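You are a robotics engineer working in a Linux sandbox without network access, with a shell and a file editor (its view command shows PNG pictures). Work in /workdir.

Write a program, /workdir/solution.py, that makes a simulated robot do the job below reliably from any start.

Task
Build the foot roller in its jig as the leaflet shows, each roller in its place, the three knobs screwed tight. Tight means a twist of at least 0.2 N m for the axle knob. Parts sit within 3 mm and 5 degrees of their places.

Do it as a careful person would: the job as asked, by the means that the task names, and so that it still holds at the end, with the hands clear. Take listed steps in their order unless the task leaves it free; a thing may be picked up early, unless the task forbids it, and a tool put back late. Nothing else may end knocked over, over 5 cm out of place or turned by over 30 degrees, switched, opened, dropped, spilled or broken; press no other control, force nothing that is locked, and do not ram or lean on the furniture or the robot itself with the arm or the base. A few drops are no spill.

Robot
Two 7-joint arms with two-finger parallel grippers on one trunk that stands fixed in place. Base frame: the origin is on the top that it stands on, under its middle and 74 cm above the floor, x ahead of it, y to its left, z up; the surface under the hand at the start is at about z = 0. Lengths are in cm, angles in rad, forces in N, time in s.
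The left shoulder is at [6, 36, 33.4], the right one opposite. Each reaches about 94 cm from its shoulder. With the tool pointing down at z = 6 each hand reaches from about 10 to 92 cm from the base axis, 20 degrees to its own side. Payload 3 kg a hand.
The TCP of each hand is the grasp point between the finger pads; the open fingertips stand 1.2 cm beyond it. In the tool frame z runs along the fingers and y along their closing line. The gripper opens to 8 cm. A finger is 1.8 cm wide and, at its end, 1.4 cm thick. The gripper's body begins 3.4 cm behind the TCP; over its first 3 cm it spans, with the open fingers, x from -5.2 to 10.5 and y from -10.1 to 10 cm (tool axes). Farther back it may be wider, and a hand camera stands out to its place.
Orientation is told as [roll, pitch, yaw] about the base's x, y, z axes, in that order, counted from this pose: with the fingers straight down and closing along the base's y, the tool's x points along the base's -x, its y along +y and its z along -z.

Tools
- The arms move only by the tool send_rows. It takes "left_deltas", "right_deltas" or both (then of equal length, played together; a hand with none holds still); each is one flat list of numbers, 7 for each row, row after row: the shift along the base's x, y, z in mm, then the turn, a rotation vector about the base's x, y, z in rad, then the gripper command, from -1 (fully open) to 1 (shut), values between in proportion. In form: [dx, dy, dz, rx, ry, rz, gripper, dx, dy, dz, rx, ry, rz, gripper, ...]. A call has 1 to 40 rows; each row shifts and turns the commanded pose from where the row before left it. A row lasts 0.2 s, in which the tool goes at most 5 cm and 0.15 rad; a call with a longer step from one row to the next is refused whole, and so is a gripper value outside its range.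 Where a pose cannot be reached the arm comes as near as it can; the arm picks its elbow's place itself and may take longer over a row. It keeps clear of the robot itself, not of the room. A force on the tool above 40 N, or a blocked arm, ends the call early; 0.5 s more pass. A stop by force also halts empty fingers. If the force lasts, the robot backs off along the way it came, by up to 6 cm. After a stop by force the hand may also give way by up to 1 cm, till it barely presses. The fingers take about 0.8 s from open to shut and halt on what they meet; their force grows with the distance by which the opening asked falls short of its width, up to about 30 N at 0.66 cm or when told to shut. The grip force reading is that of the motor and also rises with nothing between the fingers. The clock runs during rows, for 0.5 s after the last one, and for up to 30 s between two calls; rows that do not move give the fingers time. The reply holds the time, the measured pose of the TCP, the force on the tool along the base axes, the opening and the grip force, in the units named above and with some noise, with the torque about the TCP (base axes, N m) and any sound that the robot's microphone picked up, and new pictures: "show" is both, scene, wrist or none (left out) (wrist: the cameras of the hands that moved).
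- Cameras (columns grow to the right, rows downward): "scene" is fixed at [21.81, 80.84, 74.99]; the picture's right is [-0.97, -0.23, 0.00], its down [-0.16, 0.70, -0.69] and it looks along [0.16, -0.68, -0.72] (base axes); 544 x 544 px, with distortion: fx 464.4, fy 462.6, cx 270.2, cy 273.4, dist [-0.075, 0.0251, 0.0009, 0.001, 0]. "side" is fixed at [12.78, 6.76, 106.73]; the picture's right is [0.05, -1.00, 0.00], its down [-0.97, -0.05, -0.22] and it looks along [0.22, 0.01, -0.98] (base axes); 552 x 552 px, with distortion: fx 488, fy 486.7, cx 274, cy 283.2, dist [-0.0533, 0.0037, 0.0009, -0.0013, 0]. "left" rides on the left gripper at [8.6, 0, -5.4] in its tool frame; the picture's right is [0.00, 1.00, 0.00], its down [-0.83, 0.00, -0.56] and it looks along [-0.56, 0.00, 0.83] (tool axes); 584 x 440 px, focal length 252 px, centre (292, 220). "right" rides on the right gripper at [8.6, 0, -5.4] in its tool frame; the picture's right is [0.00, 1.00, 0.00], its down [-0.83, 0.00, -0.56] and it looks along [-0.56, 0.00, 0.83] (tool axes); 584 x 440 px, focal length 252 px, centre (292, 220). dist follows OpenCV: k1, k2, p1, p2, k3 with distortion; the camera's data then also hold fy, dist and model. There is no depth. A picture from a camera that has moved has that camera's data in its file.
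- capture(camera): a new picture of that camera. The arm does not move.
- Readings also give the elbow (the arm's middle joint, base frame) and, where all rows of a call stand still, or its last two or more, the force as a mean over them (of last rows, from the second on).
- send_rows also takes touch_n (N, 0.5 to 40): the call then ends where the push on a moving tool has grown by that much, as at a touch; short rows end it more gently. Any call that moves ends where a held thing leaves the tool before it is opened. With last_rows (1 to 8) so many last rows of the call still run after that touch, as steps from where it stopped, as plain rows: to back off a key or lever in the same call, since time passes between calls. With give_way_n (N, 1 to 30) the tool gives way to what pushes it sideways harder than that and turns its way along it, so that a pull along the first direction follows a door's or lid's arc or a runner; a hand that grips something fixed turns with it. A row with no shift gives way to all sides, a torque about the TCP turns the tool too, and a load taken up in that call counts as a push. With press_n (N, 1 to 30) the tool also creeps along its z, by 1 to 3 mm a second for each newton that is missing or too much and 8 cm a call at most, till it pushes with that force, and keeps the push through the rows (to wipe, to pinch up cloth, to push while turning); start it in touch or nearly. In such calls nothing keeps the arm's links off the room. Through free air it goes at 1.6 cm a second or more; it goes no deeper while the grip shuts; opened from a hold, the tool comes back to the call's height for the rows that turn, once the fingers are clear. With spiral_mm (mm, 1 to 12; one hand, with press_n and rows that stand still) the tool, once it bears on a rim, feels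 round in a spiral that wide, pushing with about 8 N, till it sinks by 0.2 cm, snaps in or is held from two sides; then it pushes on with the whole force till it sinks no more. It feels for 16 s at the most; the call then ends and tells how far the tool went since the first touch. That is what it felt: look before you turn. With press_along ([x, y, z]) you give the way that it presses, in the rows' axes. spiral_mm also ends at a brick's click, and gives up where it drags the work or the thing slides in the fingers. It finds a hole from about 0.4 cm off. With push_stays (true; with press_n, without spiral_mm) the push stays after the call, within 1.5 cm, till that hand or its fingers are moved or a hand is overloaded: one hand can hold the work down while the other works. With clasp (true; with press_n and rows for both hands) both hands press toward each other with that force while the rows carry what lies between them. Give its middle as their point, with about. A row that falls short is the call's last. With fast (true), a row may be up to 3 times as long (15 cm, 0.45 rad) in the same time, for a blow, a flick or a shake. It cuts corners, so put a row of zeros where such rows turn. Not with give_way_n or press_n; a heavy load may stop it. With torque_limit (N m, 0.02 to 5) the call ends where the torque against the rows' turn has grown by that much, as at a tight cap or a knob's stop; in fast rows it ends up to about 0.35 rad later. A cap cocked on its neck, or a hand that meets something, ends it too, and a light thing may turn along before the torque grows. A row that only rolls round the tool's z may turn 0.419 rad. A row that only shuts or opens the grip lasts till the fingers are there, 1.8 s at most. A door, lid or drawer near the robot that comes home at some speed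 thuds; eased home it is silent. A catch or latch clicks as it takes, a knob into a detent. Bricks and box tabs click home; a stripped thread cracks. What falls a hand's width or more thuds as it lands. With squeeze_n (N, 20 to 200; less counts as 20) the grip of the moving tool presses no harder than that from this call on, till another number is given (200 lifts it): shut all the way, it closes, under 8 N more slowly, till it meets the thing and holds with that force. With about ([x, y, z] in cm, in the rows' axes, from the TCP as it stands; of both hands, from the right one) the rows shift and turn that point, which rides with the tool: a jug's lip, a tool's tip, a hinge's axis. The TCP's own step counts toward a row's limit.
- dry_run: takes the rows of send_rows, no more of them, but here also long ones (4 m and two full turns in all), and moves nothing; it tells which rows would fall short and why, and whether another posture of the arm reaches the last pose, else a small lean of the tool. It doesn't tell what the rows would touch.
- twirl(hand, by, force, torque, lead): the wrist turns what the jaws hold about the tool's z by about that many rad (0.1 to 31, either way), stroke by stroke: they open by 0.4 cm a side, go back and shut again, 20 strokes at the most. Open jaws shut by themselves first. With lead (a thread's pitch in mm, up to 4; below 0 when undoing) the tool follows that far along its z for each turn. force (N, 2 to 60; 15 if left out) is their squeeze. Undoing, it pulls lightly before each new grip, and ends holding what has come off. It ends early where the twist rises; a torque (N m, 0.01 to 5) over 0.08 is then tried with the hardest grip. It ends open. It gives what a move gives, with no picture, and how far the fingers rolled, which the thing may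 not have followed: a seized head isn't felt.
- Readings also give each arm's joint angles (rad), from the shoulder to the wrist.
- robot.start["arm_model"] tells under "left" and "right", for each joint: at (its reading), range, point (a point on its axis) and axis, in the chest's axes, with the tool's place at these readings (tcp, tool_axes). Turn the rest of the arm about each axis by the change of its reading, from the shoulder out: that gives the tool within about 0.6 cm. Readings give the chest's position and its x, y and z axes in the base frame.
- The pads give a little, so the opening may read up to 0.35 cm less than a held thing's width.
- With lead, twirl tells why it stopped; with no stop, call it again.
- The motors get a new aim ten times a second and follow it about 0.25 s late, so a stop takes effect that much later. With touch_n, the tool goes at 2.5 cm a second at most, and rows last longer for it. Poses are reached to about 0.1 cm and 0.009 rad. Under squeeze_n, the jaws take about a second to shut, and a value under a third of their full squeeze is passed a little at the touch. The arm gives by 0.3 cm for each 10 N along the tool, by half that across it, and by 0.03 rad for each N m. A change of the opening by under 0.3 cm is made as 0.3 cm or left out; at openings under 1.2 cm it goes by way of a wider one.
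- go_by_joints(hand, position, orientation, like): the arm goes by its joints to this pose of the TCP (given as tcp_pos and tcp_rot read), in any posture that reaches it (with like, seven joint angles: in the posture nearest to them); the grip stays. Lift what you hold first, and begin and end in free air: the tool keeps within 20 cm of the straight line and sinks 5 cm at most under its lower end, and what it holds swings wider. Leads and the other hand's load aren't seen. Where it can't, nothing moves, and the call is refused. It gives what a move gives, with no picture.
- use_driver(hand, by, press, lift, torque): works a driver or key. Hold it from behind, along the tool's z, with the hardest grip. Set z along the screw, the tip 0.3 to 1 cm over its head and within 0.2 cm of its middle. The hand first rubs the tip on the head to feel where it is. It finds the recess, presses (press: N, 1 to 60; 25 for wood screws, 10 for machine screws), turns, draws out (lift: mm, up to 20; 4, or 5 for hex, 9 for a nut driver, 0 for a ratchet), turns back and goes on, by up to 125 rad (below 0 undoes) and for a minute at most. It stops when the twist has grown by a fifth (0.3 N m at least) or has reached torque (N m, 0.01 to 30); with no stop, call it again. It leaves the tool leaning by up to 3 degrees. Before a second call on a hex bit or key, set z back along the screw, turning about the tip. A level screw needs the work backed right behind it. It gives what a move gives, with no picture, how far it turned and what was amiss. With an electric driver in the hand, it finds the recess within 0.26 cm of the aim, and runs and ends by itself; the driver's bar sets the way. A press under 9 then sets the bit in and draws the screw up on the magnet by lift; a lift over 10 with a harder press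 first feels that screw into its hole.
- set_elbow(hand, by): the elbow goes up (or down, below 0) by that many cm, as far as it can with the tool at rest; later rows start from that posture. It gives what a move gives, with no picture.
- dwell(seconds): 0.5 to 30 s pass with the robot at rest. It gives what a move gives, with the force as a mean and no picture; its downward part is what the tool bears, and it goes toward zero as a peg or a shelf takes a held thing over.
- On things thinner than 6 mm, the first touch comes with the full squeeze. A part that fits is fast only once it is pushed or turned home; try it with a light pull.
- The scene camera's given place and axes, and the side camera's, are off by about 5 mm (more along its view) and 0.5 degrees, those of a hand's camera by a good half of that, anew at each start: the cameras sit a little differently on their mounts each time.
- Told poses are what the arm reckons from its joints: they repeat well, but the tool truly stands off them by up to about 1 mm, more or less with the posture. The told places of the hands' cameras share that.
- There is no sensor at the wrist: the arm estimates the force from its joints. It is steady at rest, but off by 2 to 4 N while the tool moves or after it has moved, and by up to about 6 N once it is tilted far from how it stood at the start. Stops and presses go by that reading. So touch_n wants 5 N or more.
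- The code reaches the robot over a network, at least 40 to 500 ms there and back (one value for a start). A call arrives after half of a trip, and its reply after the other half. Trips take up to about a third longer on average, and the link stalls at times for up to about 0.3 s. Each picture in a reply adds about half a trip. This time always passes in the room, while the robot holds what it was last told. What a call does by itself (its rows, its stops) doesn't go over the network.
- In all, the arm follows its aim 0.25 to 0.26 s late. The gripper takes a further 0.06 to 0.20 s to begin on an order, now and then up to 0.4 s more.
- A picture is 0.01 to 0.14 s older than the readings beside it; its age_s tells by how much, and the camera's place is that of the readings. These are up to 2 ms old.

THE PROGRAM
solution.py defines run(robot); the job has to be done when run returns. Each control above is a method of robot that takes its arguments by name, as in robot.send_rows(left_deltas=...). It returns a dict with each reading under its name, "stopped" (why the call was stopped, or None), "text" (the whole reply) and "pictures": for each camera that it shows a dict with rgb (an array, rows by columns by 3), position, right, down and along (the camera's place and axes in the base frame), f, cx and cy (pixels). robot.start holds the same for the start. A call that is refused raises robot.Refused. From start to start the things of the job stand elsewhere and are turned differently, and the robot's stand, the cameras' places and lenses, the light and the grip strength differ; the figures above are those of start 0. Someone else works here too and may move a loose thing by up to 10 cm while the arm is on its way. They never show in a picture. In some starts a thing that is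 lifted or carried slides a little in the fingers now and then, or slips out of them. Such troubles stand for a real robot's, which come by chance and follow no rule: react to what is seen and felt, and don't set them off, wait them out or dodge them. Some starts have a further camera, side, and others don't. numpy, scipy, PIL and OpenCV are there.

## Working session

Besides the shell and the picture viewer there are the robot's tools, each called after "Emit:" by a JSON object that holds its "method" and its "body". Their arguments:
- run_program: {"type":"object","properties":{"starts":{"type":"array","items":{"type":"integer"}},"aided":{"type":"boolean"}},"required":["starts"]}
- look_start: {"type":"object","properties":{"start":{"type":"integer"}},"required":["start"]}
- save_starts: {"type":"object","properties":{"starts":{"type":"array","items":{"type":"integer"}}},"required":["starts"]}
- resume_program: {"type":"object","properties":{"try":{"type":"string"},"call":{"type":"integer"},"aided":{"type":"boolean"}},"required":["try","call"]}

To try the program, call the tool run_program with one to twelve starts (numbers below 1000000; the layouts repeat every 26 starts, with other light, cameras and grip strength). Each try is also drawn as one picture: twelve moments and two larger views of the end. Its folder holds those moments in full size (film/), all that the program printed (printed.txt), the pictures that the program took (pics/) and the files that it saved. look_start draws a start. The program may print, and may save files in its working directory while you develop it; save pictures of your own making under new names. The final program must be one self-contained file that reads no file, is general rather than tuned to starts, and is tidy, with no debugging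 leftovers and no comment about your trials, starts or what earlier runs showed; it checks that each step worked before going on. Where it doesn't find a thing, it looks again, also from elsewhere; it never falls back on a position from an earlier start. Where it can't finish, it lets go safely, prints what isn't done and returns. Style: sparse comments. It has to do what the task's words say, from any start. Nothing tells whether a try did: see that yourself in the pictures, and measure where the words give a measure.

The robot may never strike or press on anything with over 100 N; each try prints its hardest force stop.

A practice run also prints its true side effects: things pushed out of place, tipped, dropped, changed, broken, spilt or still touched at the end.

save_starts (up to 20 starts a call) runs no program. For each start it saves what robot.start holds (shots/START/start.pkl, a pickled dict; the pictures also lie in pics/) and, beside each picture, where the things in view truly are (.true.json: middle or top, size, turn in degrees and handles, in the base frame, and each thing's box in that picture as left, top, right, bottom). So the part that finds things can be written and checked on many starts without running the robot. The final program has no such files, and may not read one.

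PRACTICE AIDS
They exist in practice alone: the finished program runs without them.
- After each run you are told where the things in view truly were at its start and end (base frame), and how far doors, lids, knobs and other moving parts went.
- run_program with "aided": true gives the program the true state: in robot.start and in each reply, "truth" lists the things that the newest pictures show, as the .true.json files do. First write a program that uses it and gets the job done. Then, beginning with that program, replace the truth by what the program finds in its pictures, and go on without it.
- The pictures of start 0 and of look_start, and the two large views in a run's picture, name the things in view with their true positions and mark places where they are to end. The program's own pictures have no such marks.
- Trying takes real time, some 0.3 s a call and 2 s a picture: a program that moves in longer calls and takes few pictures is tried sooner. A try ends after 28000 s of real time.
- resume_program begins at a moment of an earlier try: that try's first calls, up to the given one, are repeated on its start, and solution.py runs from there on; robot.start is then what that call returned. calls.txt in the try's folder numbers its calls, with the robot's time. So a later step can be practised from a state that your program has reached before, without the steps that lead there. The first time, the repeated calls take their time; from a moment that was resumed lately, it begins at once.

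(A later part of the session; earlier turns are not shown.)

```bash
cd /workdir && cat src/f_scene.py src/d_plan.py src/c_room.py
```

```text
WALL_NORMALS = np.array([heading(angle)[:2] for angle in np.radians(np.arange(-100, 100.1, 2.5))])


class Scene(Room):
    """The room as the pictures so far show it. A wall may stand wherever the table has not been seen to go on."""

    def __init__(self):
        super().__init__()
        self.table = np.zeros(GROUND.shape[:2], bool)
        self.walls = np.c_[WALL_NORMALS, np.zeros(len(WALL_NORMALS))]
        self.jig = None
        self.board_seen = False

    def widen(self, balls):
        self.walls[:, 2] = np.maximum(self.walls[:, 2], (balls[:, :2] @ WALL_NORMALS.T + balls[:, 3:]).max(0))

    def loose(self, *kinds):
        return [thing for thing in self.things if thing.kind in kinds and not thing.built]

    def screens(self, with_build):
        """Solids that hide what lies behind them."""
        prisms = MAST_FOOT + [row for thing in self.things if thing.built and with_build for row in thing.prisms()]
        solids = [box(2 * (length + rounding), 2 * (width + rounding), top) @ turn(UP * yaw).T + [x, y, 0]
                  for x, y, yaw, length, width, rounding, top in prisms]
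        return solids + ([self.leaflet.world(SOLIDS["leaflet"])] if self.leaflet else [])

    def chart(self, view):
        clean = cv2.morphologyEx(view.colours["table"].astype(np.uint8), cv2.MORPH_OPEN, np.ones((3, 3), np.uint8))
        _, labels, stats, _ = cv2.connectedComponentsWithStats(clean)
        large = (clean > 0) & (stats[labels, cv2.CC_STAT_AREA] > 1500)
        seen = view.shows(GROUND) & (view.steepness(GROUND) > 0.42)
        seen &= sample(large.astype(np.float32), view.project(GROUND)) > 0.9
        self.table |= seen
        points = GROUND[cv2.erode(seen.astype(np.uint8), np.ones((3, 3), np.uint8)) > 0][::5]
        if len(points):
            doubt = 0.018 * np.linalg.norm(points - view.place, axis=1) / view.steepness(points)
            self.widen(np.c_[points, 2.8 - doubt])

    def place_leaflet(self, views):
        for view in views:
            view.screen([])
        self.leaflet = find_leaflet(views, self.table) or self.leaflet
        for view in views:
            view.screen(self.screens(False))

    def update(self, view):
        """Takes in what a picture shows. Things are sought only once the leaflet's drawings can be left out."""
        self.chart(view)
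        if not self.leaflet:
            return
        for thing in self.loose(*BOARDS, *ROUND):
            core = thing.world(0.5 * SOLIDS[thing.kind] + UP * OUTLINES[thing.kind][3] / 4)
            if view.shows(core).all() and view.steepness(thing.place) > 0.5 and view.share("table", core) > 0.7:
                self.things.remove(thing)
        lost = self.board_seen and all(thing.kind != "axle board" or thing.lean for thing in self.things)
        for thing in find_things(view, self.loose(*ROUND), self.jig is None, lost):
            self.board_seen |= thing.kind == "axle board"
            if thing.kind == "jig":
                thing.built, self.jig = True, thing
            elif any(other.covers(thing.place, 0.5) for other in self.things
                     if other.built or (other.kind in BOARDS and thing.kind in ROUND)):
                continue
            olds = [old for old in self.loose(*BOARDS, *ROUND)
                    if old.covers(thing.place, 1.0) or thing.covers(old.place, 1.0) or old.kind == thing.kind in BOARDS]
            same = [old for old in olds
                    if np.linalg.norm(old.place - thing.place) < 1.5 and old.blur < 0.8 * thing.blur]
            self.things = [old for old in self.things if old not in olds] + (same[:1] or [thing])


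JOINT_WEIGHT = np.array([1.0, 1.0, 0.9, 0.8, 0.4, 0.4, 0.25])
SWIVELS = (0.0, -0.5, 0.5, -1.0, 1.0)
BACK_OFF = np.array([0, 2, 4, 6.5, 9, 12, 15, 18, 21, 25, 29.0])
HOVER_Z = 19.5

# A straight way in along the fingers: its end, where it begins, and the postures on it.
Approach = namedtuple("Approach", "place axes hover postures cost")


class Planner:
    """Finds postures and paths for one arm that keep clear of the room and of the robot."""

    def __init__(self, arm, room):
        self.arm, self.room = arm, room
        self.other = self.other_foot = None
        bearing, radius, height, swivel = (grid.ravel() for grid in np.meshgrid(
            np.arange(-2.1, 2.11, 0.3), (33, 44, 56, 68), (25, 37, 48), (0, -0.8, 0.8)))
        places = arm.shoulder * [1, 1, 0] + np.c_[radius * np.cos(bearing), radius * np.sin(bearing), height]
        q, reached = arm.inverse(places, np.array([tool_axes(yaw) for yaw in bearing]), swivel)
        rolls = np.linspace(arm.low[6] + 0.4, arm.high[6] - 0.4, 6)
        self.nodes = np.vstack([np.c_[q[reached, :6], np.full(reached.sum(), roll)] for roll in rolls])

    def slack(self, q, tool_balls, close=False, without=(), alone=False):
        """For each posture, the room that is left beyond the margins; they are narrow in close work."""
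        centres, radii, link = self.arm.balls(q, tool_balls)
        tool, moving, outer = link == 7, link >= 3, link >= 5
        tips = np.r_[np.zeros(len(self.arm.link), bool), tool_balls[:, 2] > -3] if close else np.zeros_like(tool)
        margin = np.where(tips, 0.2, np.where(tool, 0.5, 1.0)) if close else np.full(len(link), 2.0)
        things = self.room.distance(centres[:, moving].reshape(-1, 3), without).reshape(len(centres), -1)
        things -= 2.5 * np.abs(np.sin(np.atleast_2d(q)[:, 4:5])) * (link[moving] < 6) * close
        limbs, girth = centres[:, link >= 2], radii[link >= 2]
        own = np.linalg.norm(centres[:, outer, None] - centres[:, None, (link == 1) | (link == 2)], axis=3)
        robot = np.min([
            ball_gaps(limbs, girth, MAST_BALLS) - (1.2 if close else 3.0),
            ball_gaps(limbs, girth, self.other_foot if alone else self.other) - (2.0 if close else 4.0),
            ball_gaps(centres[:, outer], radii[outer], self.arm.hull[self.arm.link == 0]) - 1.5,
        ], axis=0)
        return np.min([
            (things - (radii + margin)[moving]).min(1),
            (centres[..., 2] - radii - margin)[:, moving & ~(tool & close)].min(1) - (0 if close else 3.0),
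            (self.room.wall_distance(limbs) - girth).min(1) - 1.5,
            (own.min(2) - radii[outer]).min(1) - 6.3 - 3.0,
            np.minimum(robot, robot / 3) if close else robot,
        ], axis=0)

    def other_gap(self, q, tool_balls):
        centres, radii, link = self.arm.balls(q, tool_balls)
        return ball_gaps(centres[:, link >= 2], radii[link >= 2], self.other).min()

    def approach(self, places, axes, tool_balls, near, without=(), costs=0.0):
        """The best of the given tool poses that can be come at in a straight line, or None."""
        places, costs = np.broadcast_to(places, (len(axes), 3)), np.broadcast_to(costs, len(axes))
        hulls = places[:, None] + tool_balls[:, :3] @ axes.transpose(0, 2, 1)
        gaps = self.room.distance(hulls.reshape(-1, 3), without).reshape(len(axes), -1) - tool_balls[:, 3]
        fits = np.flatnonzero(gaps.min(1) > 0.2)
        best = None
        for swivel in SWIVELS:
            if best is not None and best.cost < costs.min() + 2 * abs(swivel) + 1:
                break
            ways = {k: [] for k in fits}
            alive, q, least = fits, None, np.full(len(axes), 1.5)
            for back in BACK_OFF:
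                if not len(alive):
                    break
                at = places[alive] - back * axes[alive, :, 2]
                q, good = self.arm.inverse(at, axes[alive], swivel, q)
                least[alive] = np.minimum(least[alive], self.slack(q, tool_balls, True, without, alone=True))
                # Near a stretched wrist the robot would swing its elbow round by itself.
                good &= (least[alive] > 0) & ((q[:, 5] > 0.3) | (np.abs(q[:, 4]) < 0.2))
                free = good & (back >= 6) & (self.slack(q, tool_balls, alone=True) > 0)
                for k, posture, hover, is_free in zip(alive, q, at, free):
                    ways[k].append(posture)
                    cost = (costs[k] + 2 * abs(swivel) + 3 * (1.5 - least[k]) + 0.2 * max(0, HOVER_Z - hover[2])
                            + 0.15 * np.abs(posture - near).max())
                    if is_free and (best is None or cost < best.cost):
                        best = Approach(places[k], axes[k], hover, np.array(ways[k]), cost)
                good &= ~(free & (at[:, 2] >= HOVER_Z))
                alive, q = alive[good], q[good]
        return best

    def free_nodes(self, tool_balls, roll=None, alone=False):
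        """The map's postures that are in free air, and their slack; with a roll, only those near it."""
        nodes = self.nodes if roll is None else self.nodes[np.abs(self.nodes[:, 6] - roll) < 1.0]
        slack = self.slack(nodes, tool_balls, alone=alone)
        return nodes[slack > 0.3], slack[slack > 0.3]

    def sweep(self, a, b):
        return np.linspace(a, b, 2 + int(np.abs((b - a) * JOINT_WEIGHT).sum() / 0.04))

    def path(self, start, goal, tool_balls, alone=False):
        """Postures from start to goal with clear straight joint moves between them, or None."""
        ends = np.array([start, goal])
        places, axes = self.arm.forward(ends)
        least = self.slack(ends, tool_balls, alone=alone) - 0.3
        nodes = slack = None
        # The slack that is asked for grows with the distance from the two ends, up to a wish.
        for wish, growth in ((3.0, 0.15), (1.0, 0.1), (-0.3, 0.05), (-1.1, 0.02)):
            def clear(a, b):
                q = self.sweep(a, b)
                asked = (least + growth * cdist(self.arm.forward(q)[0], places)).min(1)
                return (self.slack(q, tool_balls, alone=alone) >= np.minimum(asked, wish)).all()

            if clear(start, goal):
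                return [start, goal]
            if nodes is None:
                nodes, slack = self.free_nodes(tool_balls, alone=alone)
                lifts = [self.arm.inverse(places + UP * rise, axes, seed=ends)[0] for rise in (5, 12)]
            route = find_route(np.vstack([ends, *lifts, nodes[slack > wish]]), clear)
            if route:
                return route
        return None


def find_route(nodes, clear):
    """A short way from the first posture to the second by way of the others, or None."""
    lengths = cdist(nodes * JOINT_WEIGHT, nodes * JOINT_WEIGHT)
    edges = np.zeros_like(lengths)
    for k, row in enumerate(lengths):
        nearest = np.argsort(row)[1:50 if k < 6 else 25]
        edges[k, nearest] = edges[nearest, k] = row[nearest] + 0.2
    edges, checked = csr_matrix(edges), set()
    for _ in range(200):
        costs, before = dijkstra(edges, indices=1, return_predecessors=True)
        if costs[0] > 1e3:
            return None
        route = [0]
        while route[-1] != 1:
            route.append(before[route[-1]])
        for a, b in zip(route, route[1:]):
            if (a, b) not in checked and not clear(nodes[a], nodes[b]):
                edges[a, b] = edges[b, a] = 1e4
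                break
            checked.add((a, b))
        else:
            short = [0]
            while short[-1] < len(route) - 1:
                here = short[-1]
                short.append(next(k for k in range(len(route) - 1, here, -1)
                                  if k == here + 1 or clear(nodes[route[here]], nodes[route[k]])))
            return [nodes[route[k]] for k in short]
    return None


# Half length, half width, rounding and height of each outline.
OUTLINES = {"jig": (JIG[0] / 2, JIG[1] / 2, 0, JIG[2]), "knob": (0, 0, KNOB_R, KNOB_H),
            "leaflet": (LEAFLET[0] / 2, LEAFLET[1], 0, LEAFLET[2]),
            **{kind: (BOARD[0] / 2, BOARD[1] / 2, 0, BOARD[2]) for kind in BOARDS},
            **{kind: (0, 0, ROLLER_R, ROLLER_H) for kind in ROLLERS}}


class Thing:
    """A part or the jig, placed by the spot under its middle. Its own x runs along its length.

    A part that has fallen over has a lean about that axis.
    """

    def __init__(self, kind, place, yaw=0.0, lean=0.0):
        self.kind, self.place, self.yaw, self.lean = kind, np.array(place, float), yaw, lean
        self.lies = abs(np.sin(lean)) > 0.5
        length, width, rounding, height = OUTLINES[kind]
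        self.outline = OUTLINES[kind]
        if self.lies:
            self.outline = length + rounding, height / 2, 0, 2 * (width + rounding) + height * abs(np.cos(lean))
        self.built = False
        self.blur = 0.0

    @property
    def axes(self):
        return Rotation.from_euler("xz", [self.lean, self.yaw]).as_matrix()

    @property
    def middle(self):
        return self.place + UP * self.outline[3] / 2

    def world(self, points):
        """Points that are told from the middle of its foot, in its own axes."""
        return self.middle + (np.asarray(points) - UP * OUTLINES[self.kind][3] / 2) @ self.axes.T

    def covers(self, point, margin=0.0):
        length, width, rounding, _ = self.outline
        along, across, _ = np.abs((point - self.place) @ turn(UP * self.yaw))
        return outside(along - length, across - width) < rounding + margin

    def is_near(self, other, shift, angle):
        if self.lies:
            aligned = abs(wrap(self.yaw - other.yaw, np.pi if self.kind in ROLLERS else 2 * np.pi)) < 4 * angle
        else:
            aligned = self.kind in ROUND or abs(wrap(self.yaw - other.yaw, np.pi)) < angle
        return aligned and self.lean == other.lean and np.linalg.norm(self.place - other.place) < shift

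    def prisms(self, handled=False):
        """Of a part that is being handled, only what is away from the fingers counts."""
        (x, y, z), (*outline, height) = self.place, self.outline
        rows = [] if handled and self.lean != TOPPLED else [(x, y, self.yaw, *outline, z + height)]
        if self.kind == "jig" and not handled:
            rows.append((x, y, self.yaw, BOARD[0] / 2 + 1, BOARD[1] / 2 + 1, 0, FENCE_TOP))
        if self.kind == "axle board" and not (handled and self.built):
            heights = np.linspace(AXLE_TOP, 3, 8 if self.lies else 1)
            axles = self.world([[k * PITCH, 0, z] for k in (-1, 0, 1) if k or not handled for z in heights])
            rows += [(x, y, 0, 0, 0, 0.5, top + 0.4 * self.lies) for x, y, top in axles]
        return rows

    def balls(self):
        """A hull in its own frame."""
        if self.kind in ROLLERS:
            return np.array([[0, 0, 1.2, 2.3], [0, 0, 2.4, 2.3]])
        if self.kind == "knob":
            return np.array([[0, 0, 0.85, 1.5]])
        hull = [chain([-7.7, y, 0.8], [7.7, y, 0.8], 1.4, 2.0) for y in (-1.4, 1.4)]
        if self.kind == "axle board":
            hull += [chain([x, 0, 3], [x, 0, AXLE_TOP - 0.7], 0.8, 2.0) for x in (-PITCH, PITCH)]
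        return np.vstack(hull)


class Room:
    """What the arms have to keep clear of, beside the robot itself."""

    def __init__(self):
        self.things = []
        self.leaflet = None
        self.walls = np.zeros((0, 3))

    def distance(self, points, without=()):
        """From points to the nearest thing. Until the leaflet is found, it may stand anywhere."""
        if self.leaflet is None:
            return points[:, 2] - LEAFLET[2] - 1.5
        width, depth, height = LEAFLET
        x, y, z = ((points - self.leaflet.place) @ self.leaflet.axes).T
        face = (z * LEAFLET_LEAN - y * height) / np.hypot(LEAFLET_LEAN, height)
        face = np.maximum(face, np.maximum(y - depth, z - height))
        nearest = outside(np.abs(x) - width / 2 - 0.3, face) - np.clip(0.3 + 0.03 * z, 0.3, 1.0)
        prisms = [row for thing in self.things for row in thing.prisms(thing in without)]
        for x, y, yaw, length, width, rounding, top in prisms + MAST_FOOT:
            near = np.flatnonzero(points[:, 2] < top + 12)
            along, across, _ = np.abs((points[near] - [x, y, 0]) @ turn(UP * yaw)).T
            gap = outside(outside(along - length, across - width) - rounding, points[near, 2] - top)
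            nearest[near] = np.minimum(nearest[near], gap)
        return nearest

    def wall_distance(self, points):
        return np.min(self.walls[:, 2] - points[..., :2] @ self.walls[:, :2].T, axis=-1, initial=99.0)


def outside(a, b):
    """Distance from a corner's solid, given the distances from its two faces."""
    return np.hypot(np.maximum(a, 0), np.maximum(b, 0)) + np.minimum(np.maximum(a, b), 0)


def ball_gaps(centres, radii, others):
    """For each posture, the least gap between its balls and balls that stand still."""
    gaps = cdist(centres.reshape(-1, 3), others[:, :3]) - others[:, 3]
    return (gaps.min(1).reshape(centres.shape[:2]) - radii).min(1)
```

```bash
cd /workdir && cat > probe.py <<'E'
def run(robot):
    s=robot.start
    print({k:v for k,v in s.items() if k in('t','stopped','right_tcp_pos','right_tcp_rot','right_ft_force','right_finger_gap','left_tcp_pos','left_ft_force','left_finger_gap','left_tcp_rot','left_joint angles','right_joint angles','left_elbow','right_elbow')})
    print(s['text'][-500:])
    for c in('scene','right','left'):
        robot.capture(camera=c)
E
cp probe.py solution.py
```

```text
(no output)
```

Emit:
{"method": "resume_program", "body": {"try": "036_start1023", "call": 91}}

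```text
start 1023: the program ran to its end; ended at 143 s after 3 calls; force stops 0; side effects: roller lower is still touched; picture: runs/037_start1023/film.png
truly, at the start (base frame, cm): axle board middle [18.0, 6.2, 7.5], turned 5.0 degrees; side board middle [44.8, -0.2, 0.8], turned 134.0 degrees; fluted roller middle [38.7, -60.3, 1.8], turned -98.0 degrees; studded roller middle [24.9, -18.9, 1.8], turned -129.0 degrees; fluted roller middle [25.3, -64.6, 1.8], turned -96.0 degrees; studded roller middle [53.3, -58.5, 1.8], turned 70.0 degrees; ridged roller middle [25.1, -42.5, 1.8], turned 131.0 degrees; studded roller middle [48.1, -48.0, 1.8], turned 149.0 degrees; fluted roller middle [2.5, -49.7, 1.8], turned 74.0 degrees; studded roller middle [49.8, -25.7, 1.8], turned -56.0 degrees; fluted roller middle [39.0, -42.3, 1.8], turned -120.0 degrees; axle knob middle [18.5, -46.4, 0.9], turned -157.0 degrees; axle knob middle [26.2, -50.6, 0.9], turned -163.0 degrees; axle knob middle [36.6, -51.5, 0.9], turned -173.0 degrees; foot roller leaflet middle [65.5, -30.9, 13.3], turned -87.0 degrees
truly, at the end (base frame, cm): axle board middle [37.5, -24.0, 8.3], turned -90.0 degrees; side board middle [44.8, -0.2, 0.8], turned 134.0 degrees; fluted roller middle [38.7, -60.3, 1.8], turned -98.0 degrees; studded roller middle [24.9, -18.9, 1.8], turned -129.0 degrees; fluted roller middle [25.3, -64.6, 1.8], turned -96.0 degrees; studded roller middle [53.3, -58.5, 1.8], turned 70.0 degrees; ridged roller middle [25.1, -42.5, 1.8], turned 131.0 degrees; studded roller middle [48.1, -48.0, 1.8], turned 149.0 degrees; fluted roller middle [2.5, -49.7, 1.8], turned 74.0 degrees; studded roller middle [49.8, -25.7, 1.8], turned -56.0 degrees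; fluted roller middle [37.5, -29.8, 4.2], turned -93.0 degrees; axle knob middle [18.5, -46.4, 0.9], turned -157.0 degrees; axle knob middle [26.2, -50.6, 0.9], turned -163.0 degrees; axle knob middle [36.6, -51.5, 0.9], turned -173.0 degrees; foot roller leaflet middle [65.5, -30.9, 13.3], turned -87.0 degrees
{'stopped': 'stopped in row 13 (right hand): the held thing left the tool; the commanded pose is now the measured one', 't': 142.2, 'left_tcp_pos': [59.5, 19.32, 24.98], 'left_tcp_rot': [-0.002, -0.004, 0.513], 'left_ft_force': [-0.8, 0.9, -0.9], 'left_finger_gap': 8.01, 'left_joint angles': [1.026, 0.175, -0.744, 2.128, 0.152, 0.887, 0.709], 'left_elbow': [16.71, 29.09, 63.53], 'right_tcp_pos': [37.51, -29.81, 13.12], 'right_tcp_rot': [-0.002, -0.004, -1.571], 'right_ft_force': [-0.8, -0.4, 0.0], 'right_finger_gap': 2.86, 'right_joint angles': [0.161, -0.229, 0.04, 2.972, 0.017, 0.401, 1.756], 'right_elbow': [6.8, -35.49, 65.99]}
right_ft_force: [-0.8, -0.4, 0.0]
right_moment: [0.01, -0.04, -0.04]
right_finger_gap: 2.86
right_finger_force: 0.1
right_joint angles: [0.161, -0.229, 0.04, 2.972, 0.017, 0.401, 1.756]
right_elbow: [6.8, -35.49, 65.99]
right joints allow a turn about the tool's z of: [0.349, -6.109]
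chest position: [0.01, 0.0, 33.41]
chest axes: [[1.0, 0.0, 0.0], [0.0, 1.0, 0.0], [0.0, 0.0, 1.0]]
heard: thud
stopped in row 13 (right hand): the held thing left the tool; the commanded pose is now the measured one
```

Emit:
{"method": "resume_program", "body": {"try": "036_start1023", "call": 93}}

```text
start 1023: the program ran to its end; ended at 146 s after 3 calls; force stops 0; side effects: roller is still touched; picture: runs/038_start1023/film.png
truly, at the start (base frame, cm): axle board middle [18.0, 6.2, 7.5], turned 5.0 degrees; side board middle [44.8, -0.2, 0.8], turned 134.0 degrees; fluted roller middle [38.7, -60.3, 1.8], turned -98.0 degrees; studded roller middle [24.9, -18.9, 1.8], turned -129.0 degrees; fluted roller middle [25.3, -64.6, 1.8], turned -96.0 degrees; studded roller middle [53.3, -58.5, 1.8], turned 70.0 degrees; ridged roller middle [25.1, -42.5, 1.8], turned 131.0 degrees; studded roller middle [48.1, -48.0, 1.8], turned 149.0 degrees; fluted roller middle [2.5, -49.7, 1.8], turned 74.0 degrees; studded roller middle [49.8, -25.7, 1.8], turned -56.0 degrees; fluted roller middle [39.0, -42.3, 1.8], turned -120.0 degrees; axle knob middle [18.5, -46.4, 0.9], turned -157.0 degrees; axle knob middle [26.2, -50.6, 0.9], turned -163.0 degrees; axle knob middle [36.6, -51.5, 0.9], turned -173.0 degrees; foot roller leaflet middle [65.5, -30.9, 13.3], turned -87.0 degrees
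truly, at the end (base frame, cm): axle board middle [37.5, -24.0, 8.3], turned -90.0 degrees; side board middle [44.8, -0.2, 0.8], turned 134.0 degrees; fluted roller middle [38.7, -60.3, 1.8], turned -98.0 degrees; studded roller middle [24.9, -18.9, 1.8], turned -129.0 degrees; fluted roller middle [25.3, -64.6, 1.8], turned -96.0 degrees; studded roller middle [53.3, -58.5, 1.8], turned 70.0 degrees; ridged roller middle [25.1, -42.5, 1.8], turned 131.0 degrees; studded roller middle [48.1, -48.0, 1.8], turned 149.0 degrees; fluted roller middle [2.5, -49.7, 1.8], turned 74.0 degrees; studded roller middle [49.8, -25.7, 1.8], turned -56.0 degrees; fluted roller middle [37.4, -29.7, 21.2], turned -90.0 degrees; axle knob middle [18.5, -46.4, 0.9], turned -157.0 degrees; axle knob middle [26.2, -50.6, 0.9], turned -163.0 degrees; axle knob middle [36.6, -51.5, 0.9], turned -173.0 degrees; foot roller leaflet middle [65.5, -30.9, 13.3], turned -87.0 degrees
{'stopped': None, 't': 145.1, 'left_tcp_pos': [59.5, 19.32, 24.98], 'left_tcp_rot': [-0.002, -0.004, 0.513], 'left_ft_force': [-0.7, 0.4, -1.1], 'left_finger_gap': 8.01, 'left_joint angles': [1.026, 0.175, -0.744, 2.128, 0.152, 0.887, 0.709], 'left_elbow': [16.71, 28.99, 63.53], 'right_tcp_pos': [37.44, -29.79, 22.16], 'right_tcp_rot': [-0.002, -0.004, -1.571], 'right_ft_force': [-0.2, -1.3, -0.5], 'right_finger_gap': 4.4, 'right_joint angles': [0.159, -0.548, 0.044, 2.918, 0.03, 0.773, 1.747], 'right_elbow': [-3.4, -37.09, 64.69]}
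t_elbow: [16.71, 28.99, 63.53]
right_tcp_pos: [37.44, -29.79, 22.16]
right_tcp_rot: [-0.002, -0.004, -1.571]
right_ft_force: [-0.2, -1.3, -0.5]
right_moment: [0.16, 0.11, -0.05]
right_finger_gap: 4.4
right_finger_force: 42.4
right_joint angles: [0.159, -0.548, 0.044, 2.918, 0.03, 0.773, 1.747]
right_elbow: [-3.4, -37.09, 64.69]
right joints allow a turn about the tool's z of: [1.047, -6.283]
chest position: [0.01, 0.0, 33.41]
chest axes: [[1.0, -0.0001, 0.0], [0.0001, 1.0, 0.0], [0.0, 0.0, 1.0]]
```

Emit:
{"method": "resume_program", "body": {"try": "036_start1023", "call": 92}}

```text
start 1023: the program ran to its end; ended at 145 s after 3 calls; force stops 0; side effects: roller is still touched; picture: runs/039_start1023/film.png
truly, at the start (base frame, cm): axle board middle [18.0, 6.2, 7.5], turned 5.0 degrees; side board middle [44.8, -0.2, 0.8], turned 134.0 degrees; fluted roller middle [38.7, -60.3, 1.8], turned -98.0 degrees; studded roller middle [24.9, -18.9, 1.8], turned -129.0 degrees; fluted roller middle [25.3, -64.6, 1.8], turned -96.0 degrees; studded roller middle [53.3, -58.5, 1.8], turned 70.0 degrees; ridged roller middle [25.1, -42.5, 1.8], turned 131.0 degrees; studded roller middle [48.1, -48.0, 1.8], turned 149.0 degrees; fluted roller middle [2.5, -49.7, 1.8], turned 74.0 degrees; studded roller middle [49.8, -25.7, 1.8], turned -56.0 degrees; fluted roller middle [39.0, -42.3, 1.8], turned -120.0 degrees; axle knob middle [18.5, -46.4, 0.9], turned -157.0 degrees; axle knob middle [26.2, -50.6, 0.9], turned -163.0 degrees; axle knob middle [36.6, -51.5, 0.9], turned -173.0 degrees; foot roller leaflet middle [65.5, -30.9, 13.3], turned -87.0 degrees
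truly, at the end (base frame, cm): axle board middle [37.5, -24.0, 8.3], turned -90.0 degrees; side board middle [44.8, -0.2, 0.8], turned 134.0 degrees; fluted roller middle [38.7, -60.3, 1.8], turned -98.0 degrees; studded roller middle [24.9, -18.9, 1.8], turned -129.0 degrees; fluted roller middle [25.3, -64.6, 1.8], turned -96.0 degrees; studded roller middle [53.3, -58.5, 1.8], turned 70.0 degrees; ridged roller middle [25.1, -42.5, 1.8], turned 131.0 degrees; studded roller middle [48.1, -48.0, 1.8], turned 149.0 degrees; fluted roller middle [2.5, -49.7, 1.8], turned 74.0 degrees; studded roller middle [49.8, -25.7, 1.8], turned -56.0 degrees; fluted roller middle [37.5, -29.8, 12.3], turned -90.0 degrees; axle knob middle [18.5, -46.4, 0.9], turned -157.0 degrees; axle knob middle [26.2, -50.6, 0.9], turned -163.0 degrees; axle knob middle [36.6, -51.5, 0.9], turned -173.0 degrees; foot roller leaflet middle [65.5, -30.9, 13.3], turned -87.0 degrees
{'stopped': None, 't': 143.9, 'left_tcp_pos': [59.5, 19.32, 24.98], 'left_tcp_rot': [-0.002, -0.004, 0.513], 'left_ft_force': [-0.8, 0.9, -0.9], 'left_finger_gap': 8.01, 'left_joint angles': [1.026, 0.175, -0.744, 2.128, 0.152, 0.887, 0.709], 'left_elbow': [16.71, 29.08, 63.49], 'right_tcp_pos': [37.48, -29.79, 13.16], 'right_tcp_rot': [0.0, -0.003, -1.571], 'right_ft_force': [-1.0, -1.2, -0.2], 'right_finger_gap': 4.4, 'right_joint angles': [0.161, -0.23, 0.04, 2.974, 0.017, 0.4, 1.756], 'right_elbow': [6.71, -35.49, 66.11]}
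9]
right_tcp_pos: [37.48, -29.79, 13.16]
right_tcp_rot: [0.0, -0.003, -1.571]
right_ft_force: [-1.0, -1.2, -0.2]
right_mean force: [-0.96, -1.15, -0.28]
right_moment: [0.09, -0.04, -0.02]
right_finger_gap: 4.4
right_finger_force: 42.5
right_joint angles: [0.161, -0.23, 0.04, 2.974, 0.017, 0.4, 1.756]
right_elbow: [6.71, -35.49, 66.11]
right joints allow a turn about the tool's z of: [0.349, -6.109]
chest position: [0.01, 0.0, 33.41]
chest axes: [[1.0, 0.0, 0.0], [0.0, 1.0, 0.0], [0.0, 0.0, 1.0]]
```

Emit:
{"method": "resume_program", "body": {"try": "036_start1023", "call": 95}}

```text
start 1023: the program ran to its end; ended at 150 s after 3 calls; force stops 0; side effects: roller is still touched; picture: runs/040_start1023/film.png
truly, at the start (base frame, cm): axle board middle [18.0, 6.2, 7.5], turned 5.0 degrees; side board middle [44.8, -0.2, 0.8], turned 134.0 degrees; fluted roller middle [38.7, -60.3, 1.8], turned -98.0 degrees; studded roller middle [24.9, -18.9, 1.8], turned -129.0 degrees; fluted roller middle [25.3, -64.6, 1.8], turned -96.0 degrees; studded roller middle [53.3, -58.5, 1.8], turned 70.0 degrees; ridged roller middle [25.1, -42.5, 1.8], turned 131.0 degrees; studded roller middle [48.1, -48.0, 1.8], turned 149.0 degrees; fluted roller middle [2.5, -49.7, 1.8], turned 74.0 degrees; studded roller middle [49.8, -25.7, 1.8], turned -56.0 degrees; fluted roller middle [39.0, -42.3, 1.8], turned -120.0 degrees; axle knob middle [18.5, -46.4, 0.9], turned -157.0 degrees; axle knob middle [26.2, -50.6, 0.9], turned -163.0 degrees; axle knob middle [36.6, -51.5, 0.9], turned -173.0 degrees; foot roller leaflet middle [65.5, -30.9, 13.3], turned -87.0 degrees
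truly, at the end (base frame, cm): axle board middle [37.5, -24.0, 8.3], turned -90.0 degrees; side board middle [44.8, -0.2, 0.8], turned 134.0 degrees; fluted roller middle [38.7, -60.3, 1.8], turned -98.0 degrees; studded roller middle [24.9, -18.9, 1.8], turned -129.0 degrees; fluted roller middle [25.3, -64.6, 1.8], turned -96.0 degrees; studded roller middle [53.3, -58.5, 1.8], turned 70.0 degrees; ridged roller middle [25.1, -42.5, 1.8], turned 131.0 degrees; studded roller middle [48.1, -48.0, 1.8], turned 149.0 degrees; fluted roller middle [2.5, -49.7, 1.8], turned 74.0 degrees; studded roller middle [49.8, -25.7, 1.8], turned -56.0 degrees; fluted roller middle [30.0, -2.0, 20.8], turned -1.0 degrees; axle knob middle [18.5, -46.4, 0.9], turned -157.0 degrees; axle knob middle [26.2, -50.6, 0.9], turned -163.0 degrees; axle knob middle [36.6, -51.5, 0.9], turned -173.0 degrees
{'stopped': None, 't': 149.3, 'left_tcp_pos': [59.5, 19.35, 24.98], 'left_tcp_rot': [-0.002, -0.004, 0.513], 'left_ft_force': [-0.7, 0.6, -1.0], 'left_finger_gap': 8.01, 'left_joint angles': [1.026, 0.175, -0.744, 2.128, 0.152, 0.887, 0.709], 'left_elbow': [16.71, 29.09, 63.53], 'right_tcp_pos': [30.0, -1.99, 21.69], 'right_tcp_rot': [0.0, -0.002, -0.005], 'right_ft_force': [-0.4, -2.4, -0.2], 'right_finger_gap': 4.4, 'right_joint angles': [0.873, -0.213, 0.087, 2.641, 0.026, 0.712, 0.942], 'right_elbow': [6.3, -34.49, 65.99]}
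ft_joint angles: [1.026, 0.175, -0.744, 2.128, 0.152, 0.887, 0.709]
left_elbow: [16.71, 29.09, 63.53]
right_tcp_pos: [30.0, -1.99, 21.69]
right_tcp_rot: [0.0, -0.002, -0.005]
right_ft_force: [-0.4, -2.4, -0.2]
right_moment: [0.38, 0.1, -0.13]
right_finger_gap: 4.4
right_finger_force: 42.4
right_joint angles: [0.873, -0.213, 0.087, 2.641, 0.026, 0.712, 0.942]
right_elbow: [6.3, -34.49, 65.99]
chest position: [0.01, 0.0, 33.41]
chest axes: [[1.0, 0.0001, 0.0], [-0.0001, 1.0, 0.0], [0.0, 0.0, 1.0]]
```

Emit:
{"method": "resume_program", "body": {"try": "036_start1023", "call": 101}}

```text
start 1023: the program ran to its end; ended at 157 s after 3 calls; force stops 0; side effects: none; picture: runs/041_start1023/film.png
truly, at the start (base frame, cm): axle board middle [18.0, 6.2, 7.5], turned 5.0 degrees; side board middle [44.8, -0.2, 0.8], turned 134.0 degrees; fluted roller middle [38.7, -60.3, 1.8], turned -98.0 degrees; studded roller middle [24.9, -18.9, 1.8], turned -129.0 degrees; fluted roller middle [25.3, -64.6, 1.8], turned -96.0 degrees; studded roller middle [53.3, -58.5, 1.8], turned 70.0 degrees; ridged roller middle [25.1, -42.5, 1.8], turned 131.0 degrees; studded roller middle [48.1, -48.0, 1.8], turned 149.0 degrees; fluted roller middle [2.5, -49.7, 1.8], turned 74.0 degrees; studded roller middle [49.8, -25.7, 1.8], turned -56.0 degrees; fluted roller middle [39.0, -42.3, 1.8], turned -120.0 degrees; axle knob middle [18.5, -46.4, 0.9], turned -157.0 degrees; axle knob middle [26.2, -50.6, 0.9], turned -163.0 degrees; axle knob middle [36.6, -51.5, 0.9], turned -173.0 degrees; foot roller leaflet middle [65.5, -30.9, 13.3], turned -87.0 degrees
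truly, at the end (base frame, cm): axle board middle [37.5, -24.0, 8.3], turned -90.0 degrees; side board middle [44.8, -0.2, 0.8], turned 134.0 degrees; fluted roller middle [38.7, -60.3, 1.8], turned -98.0 degrees; studded roller middle [24.9, -18.9, 1.8], turned -129.0 degrees; fluted roller middle [25.3, -64.6, 1.8], turned -96.0 degrees; studded roller middle [53.3, -58.5, 1.8], turned 70.0 degrees; ridged roller middle [25.1, -42.5, 1.8], turned 131.0 degrees; studded roller middle [48.1, -48.0, 1.8], turned 149.0 degrees; fluted roller middle [2.5, -49.7, 1.8], turned 74.0 degrees; studded roller middle [49.8, -25.7, 1.8], turned -56.0 degrees; fluted roller middle [30.0, -2.0, 1.8], turned 0.0 degrees; axle knob middle [18.5, -46.4, 0.9], turned -157.0 degrees; axle knob middle [26.2, -50.6, 0.9], turned -163.0 degrees; axle knob middle [36.6, -51.5, 0.9], turned -173.0 degrees
{'stopped': None, 't': 156.8, 'left_tcp_pos': [59.5, 19.32, 24.98], 'left_tcp_rot': [-0.002, -0.004, 0.513], 'left_ft_force': [-0.5, 0.3, -1.2], 'left_finger_gap': 8.01, 'left_joint angles': [1.026, 0.175, -0.742, 2.128, 0.152, 0.887, 0.709], 'left_elbow': [16.71, 29.08, 63.49], 'right_tcp_pos': [30.03, -1.97, 2.69], 'right_tcp_rot': [-0.002, -0.003, -0.004], 'right_ft_force': [-0.4, 0.0, 0.4], 'right_finger_gap': 5.9, 'right_joint angles': [0.934, 0.36, 0.012, 2.628, -0.049, 0.152, 0.998], 'right_elbow': [17.11, -20.79, 60.11]}
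.49]
right_tcp_pos: [30.03, -1.97, 2.69]
right_tcp_rot: [-0.002, -0.003, -0.004]
right_ft_force: [-0.4, 0.0, 0.4]
right_mean force: [-0.46, 0.07, 0.27]
right_moment: [0.13, 0.07, -0.12]
right_finger_gap: 5.9
right_finger_force: 0.1
right_joint angles: [0.934, 0.36, 0.012, 2.628, -0.049, 0.152, 0.998]
right_elbow: [17.11, -20.79, 60.11]
right joints allow a turn about the tool's z of: [1.92, -5.411]
chest position: [0.01, 0.0, 33.41]
chest axes: [[1.0, 0.0, 0.0], [0.0, 1.0, 0.0], [0.0, 0.0, 1.0]]
```

Emit:
{"method": "resume_program", "body": {"try": "036_start1023", "call": 102}}

```text
start 1023: the program ran to its end; ended at 159 s after 3 calls; force stops 0; side effects: none; picture: runs/042_start1023/film.png
truly, at the start (base frame, cm): axle board middle [18.0, 6.2, 7.5], turned 5.0 degrees; side board middle [44.8, -0.2, 0.8], turned 134.0 degrees; fluted roller middle [38.7, -60.3, 1.8], turned -98.0 degrees; studded roller middle [24.9, -18.9, 1.8], turned -129.0 degrees; fluted roller middle [25.3, -64.6, 1.8], turned -96.0 degrees; studded roller middle [53.3, -58.5, 1.8], turned 70.0 degrees; ridged roller middle [25.1, -42.5, 1.8], turned 131.0 degrees; studded roller middle [48.1, -48.0, 1.8], turned 149.0 degrees; fluted roller middle [2.5, -49.7, 1.8], turned 74.0 degrees; studded roller middle [49.8, -25.7, 1.8], turned -56.0 degrees; fluted roller middle [39.0, -42.3, 1.8], turned -120.0 degrees; axle knob middle [18.5, -46.4, 0.9], turned -157.0 degrees; axle knob middle [26.2, -50.6, 0.9], turned -163.0 degrees; axle knob middle [36.6, -51.5, 0.9], turned -173.0 degrees; foot roller leaflet middle [65.5, -30.9, 13.3], turned -87.0 degrees
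truly, at the end (base frame, cm): axle board middle [37.5, -24.0, 8.3], turned -90.0 degrees; side board middle [44.8, -0.2, 0.8], turned 134.0 degrees; fluted roller middle [38.7, -60.3, 1.8], turned -98.0 degrees; studded roller middle [24.9, -18.9, 1.8], turned -129.0 degrees; fluted roller middle [25.3, -64.6, 1.8], turned -96.0 degrees; studded roller middle [53.3, -58.5, 1.8], turned 70.0 degrees; ridged roller middle [25.1, -42.5, 1.8], turned 131.0 degrees; studded roller middle [48.1, -48.0, 1.8], turned 149.0 degrees; fluted roller middle [2.5, -49.7, 1.8], turned 74.0 degrees; studded roller middle [49.8, -25.7, 1.8], turned -56.0 degrees; fluted roller middle [30.0, -2.0, 1.8], turned 0.0 degrees; axle knob middle [18.5, -46.4, 0.9], turned -157.0 degrees; axle knob middle [26.2, -50.6, 0.9], turned -163.0 degrees; axle knob middle [36.6, -51.5, 0.9], turned -173.0 degrees
{'stopped': None, 't': 158.2, 'left_tcp_pos': [59.5, 19.32, 24.98], 'left_tcp_rot': [-0.002, -0.004, 0.513], 'left_ft_force': [-0.6, 0.1, -1.3], 'left_finger_gap': 8.01, 'left_joint angles': [1.026, 0.175, -0.742, 2.128, 0.152, 0.887, 0.709], 'left_elbow': [16.71, 29.09, 63.53], 'right_tcp_pos': [29.97, -2.04, 12.22], 'right_tcp_rot': [-0.002, -0.004, -0.004], 'right_ft_force': [-0.2, -1.3, -1.0], 'right_finger_gap': 5.9, 'right_joint angles': [0.911, 0.042, 0.045, 2.679, -0.012, 0.419, 0.97], 'right_elbow': [11.6, -28.19, 64.59]}
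.709]
left_elbow: [16.71, 29.09, 63.53]
right_tcp_pos: [29.97, -2.04, 12.22]
right_tcp_rot: [-0.002, -0.004, -0.004]
right_ft_force: [-0.2, -1.3, -1.0]
right_moment: [0.11, 0.09, -0.21]
right_finger_gap: 5.9
right_finger_force: 0.1
right_joint angles: [0.911, 0.042, 0.045, 2.679, -0.012, 0.419, 0.97]
right_elbow: [11.6, -28.19, 64.59]
right joints allow a turn about the tool's z of: [1.047, -4.538]
chest position: [0.01, 0.0, 33.41]
chest axes: [[1.0, 0.0, 0.0], [0.0, 1.0, 0.0], [0.0, 0.0, 1.0]]
```

Emit:
{"method": "resume_program", "body": {"try": "036_start1023", "call": 103}}

```text
start 1023: the program ran to its end; ended at 160 s after 3 calls; force stops 0; side effects: none; picture: runs/043_start1023/film.png
truly, at the start (base frame, cm): axle board middle [18.0, 6.2, 7.5], turned 5.0 degrees; side board middle [44.8, -0.2, 0.8], turned 134.0 degrees; fluted roller middle [38.7, -60.3, 1.8], turned -98.0 degrees; studded roller middle [24.9, -18.9, 1.8], turned -129.0 degrees; fluted roller middle [25.3, -64.6, 1.8], turned -96.0 degrees; studded roller middle [53.3, -58.5, 1.8], turned 70.0 degrees; ridged roller middle [25.1, -42.5, 1.8], turned 131.0 degrees; studded roller middle [48.1, -48.0, 1.8], turned 149.0 degrees; fluted roller middle [2.5, -49.7, 1.8], turned 74.0 degrees; studded roller middle [49.8, -25.7, 1.8], turned -56.0 degrees; fluted roller middle [39.0, -42.3, 1.8], turned -120.0 degrees; axle knob middle [18.5, -46.4, 0.9], turned -157.0 degrees; axle knob middle [26.2, -50.6, 0.9], turned -163.0 degrees; axle knob middle [36.6, -51.5, 0.9], turned -173.0 degrees; foot roller leaflet middle [65.5, -30.9, 13.3], turned -87.0 degrees
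truly, at the end (base frame, cm): axle board middle [37.5, -24.0, 8.3], turned -90.0 degrees; side board middle [44.8, -0.2, 0.8], turned 134.0 degrees; fluted roller middle [38.7, -60.3, 1.8], turned -98.0 degrees; studded roller middle [24.9, -18.9, 1.8], turned -129.0 degrees; fluted roller middle [25.3, -64.6, 1.8], turned -96.0 degrees; studded roller middle [53.3, -58.5, 1.8], turned 70.0 degrees; ridged roller middle [25.1, -42.5, 1.8], turned 131.0 degrees; studded roller middle [48.1, -48.0, 1.8], turned 149.0 degrees; fluted roller middle [2.5, -49.7, 1.8], turned 74.0 degrees; studded roller middle [49.8, -25.7, 1.8], turned -56.0 degrees; fluted roller middle [30.0, -2.0, 1.8], turned 0.0 degrees; axle knob middle [18.5, -46.4, 0.9], turned -157.0 degrees; axle knob middle [26.2, -50.6, 0.9], turned -163.0 degrees; axle knob middle [36.6, -51.5, 0.9], turned -173.0 degrees
{'stopped': None, 't': 159.6, 'left_tcp_pos': [59.5, 19.32, 24.98], 'left_tcp_rot': [-0.002, -0.004, 0.513], 'left_ft_force': [-0.6, 0.2, -1.3], 'left_finger_gap': 8.01, 'left_joint angles': [1.026, 0.175, -0.742, 2.128, 0.152, 0.887, 0.709], 'left_elbow': [16.71, 29.08, 63.49], 'right_tcp_pos': [29.95, -2.02, 12.23], 'right_tcp_rot': [-0.002, -0.003, -0.004], 'right_ft_force': [-0.2, -1.0, -1.1], 'right_finger_gap': 5.9, 'right_joint angles': [0.911, 0.042, 0.045, 2.679, -0.012, 0.419, 0.97], 'right_elbow': [11.61, -28.19, 64.61]}
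ight_tcp_pos: [29.95, -2.02, 12.23]
right_tcp_rot: [-0.002, -0.003, -0.004]
right_ft_force: [-0.2, -1.0, -1.1]
right_mean force: [-0.26, -1.16, -0.98]
right_moment: [0.09, 0.09, -0.21]
right_finger_gap: 5.9
right_finger_force: 0.1
right_joint angles: [0.911, 0.042, 0.045, 2.679, -0.012, 0.419, 0.97]
right_elbow: [11.61, -28.19, 64.61]
right joints allow a turn about the tool's z of: [1.047, -4.538]
chest position: [0.01, 0.0, 33.41]
chest axes: [[1.0, 0.0, 0.0], [0.0, 1.0, 0.0], [0.0, 0.0, 1.0]]
```

Emit:
{"method": "resume_program", "body": {"try": "036_start1023", "call": 500}}

```text
start 1023: the program ran to its end; ended at 815 s after 3 calls; force stops 1, the hardest at 40 N; side effects: none; picture: runs/044_start1023/film.png
truly, at the start (base frame, cm): axle board middle [18.0, 6.2, 7.5], turned 5.0 degrees; side board middle [44.8, -0.2, 0.8], turned 134.0 degrees; fluted roller middle [38.7, -60.3, 1.8], turned -98.0 degrees; studded roller middle [24.9, -18.9, 1.8], turned -129.0 degrees; fluted roller middle [25.3, -64.6, 1.8], turned -96.0 degrees; studded roller middle [53.3, -58.5, 1.8], turned 70.0 degrees; ridged roller middle [25.1, -42.5, 1.8], turned 131.0 degrees; studded roller middle [48.1, -48.0, 1.8], turned 149.0 degrees; fluted roller middle [2.5, -49.7, 1.8], turned 74.0 degrees; studded roller middle [49.8, -25.7, 1.8], turned -56.0 degrees; fluted roller middle [39.0, -42.3, 1.8], turned -120.0 degrees; axle knob middle [18.5, -46.4, 0.9], turned -157.0 degrees; axle knob middle [26.2, -50.6, 0.9], turned -163.0 degrees; axle knob middle [36.6, -51.5, 0.9], turned -173.0 degrees; foot roller leaflet middle [65.5, -30.9, 13.3], turned -87.0 degrees
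truly, at the end (base frame, cm): axle board middle [37.5, -23.9, 8.3], turned -90.0 degrees; side board middle [44.8, -0.2, 0.8], turned 134.0 degrees; fluted roller middle [37.5, -29.7, 4.2], turned -38.0 degrees; studded roller middle [37.5, -29.7, 11.4], turned 111.0 degrees; fluted roller middle [25.0, -64.7, 1.8], turned -96.0 degrees; studded roller middle [37.4, -23.9, 4.2], turned -5.0 degrees; ridged roller middle [25.1, -42.5, 1.8], turned 131.0 degrees; studded roller middle [37.5, -29.8, 7.8], turned 72.0 degrees; fluted roller middle [37.5, -18.2, 4.2], turned 151.0 degrees; studded roller middle [37.5, -29.7, 15.0], turned -117.0 degrees; fluted roller middle [30.0, -2.0, 1.8], turned 0.0 degrees; axle knob middle [18.5, -46.4, 0.9], turned -157.0 degrees; axle knob middle [26.2, -50.6, 0.9], turned -163.0 degrees; axle knob middle [36.6, -51.5, 0.9], turned -173.0 degrees; foot roller leaflet middle [65.5, -30.9, 13.3], turned -87.0 degrees
{'stopped': None, 't': 814.1, 'left_tcp_pos': [62.03, 35.99, 48.0], 'left_tcp_rot': [0.002, 0.002, 1.67], 'left_ft_force': [-0.2, -1.6, 1.1], 'left_finger_gap': 5.94, 'left_joint angles': [0.899, -0.003, -0.897, 1.691, 0.0, 1.456, 1.672], 'left_elbow': [14.21, 36.09, 65.03], 'right_tcp_pos': [48.24, -60.54, 3.32], 'right_tcp_rot': [0.0, -0.66, 2.094], 'right_ft_force': [-0.6, -2.6, 1.1], 'right_finger_gap': 0.0, 'right_joint angles': [-0.674, 0.663, 0.059, 1.927, 0.243, 1.173, -2.875], 'right_elbow': [26.6, -51.79, 53.19]}
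.03]
right_tcp_pos: [48.24, -60.54, 3.32]
right_tcp_rot: [0.0, -0.66, 2.094]
right_ft_force: [-0.6, -2.6, 1.1]
right_moment: [0.19, -0.05, -0.12]
right_finger_gap: 0.0
right_finger_force: 32.9
right_joint angles: [-0.674, 0.663, 0.059, 1.927, 0.243, 1.173, -2.875]
right_elbow: [26.6, -51.79, 53.19]
right joints allow a turn about the tool's z of: [5.411, -1.571]
chest position: [0.01, 0.0, 33.41]
chest axes: [[1.0, 0.0, 0.0], [0.0, 1.0, 0.0], [0.0, 0.0, 1.0]]
stops so far: 1, the hardest at 40 N
```

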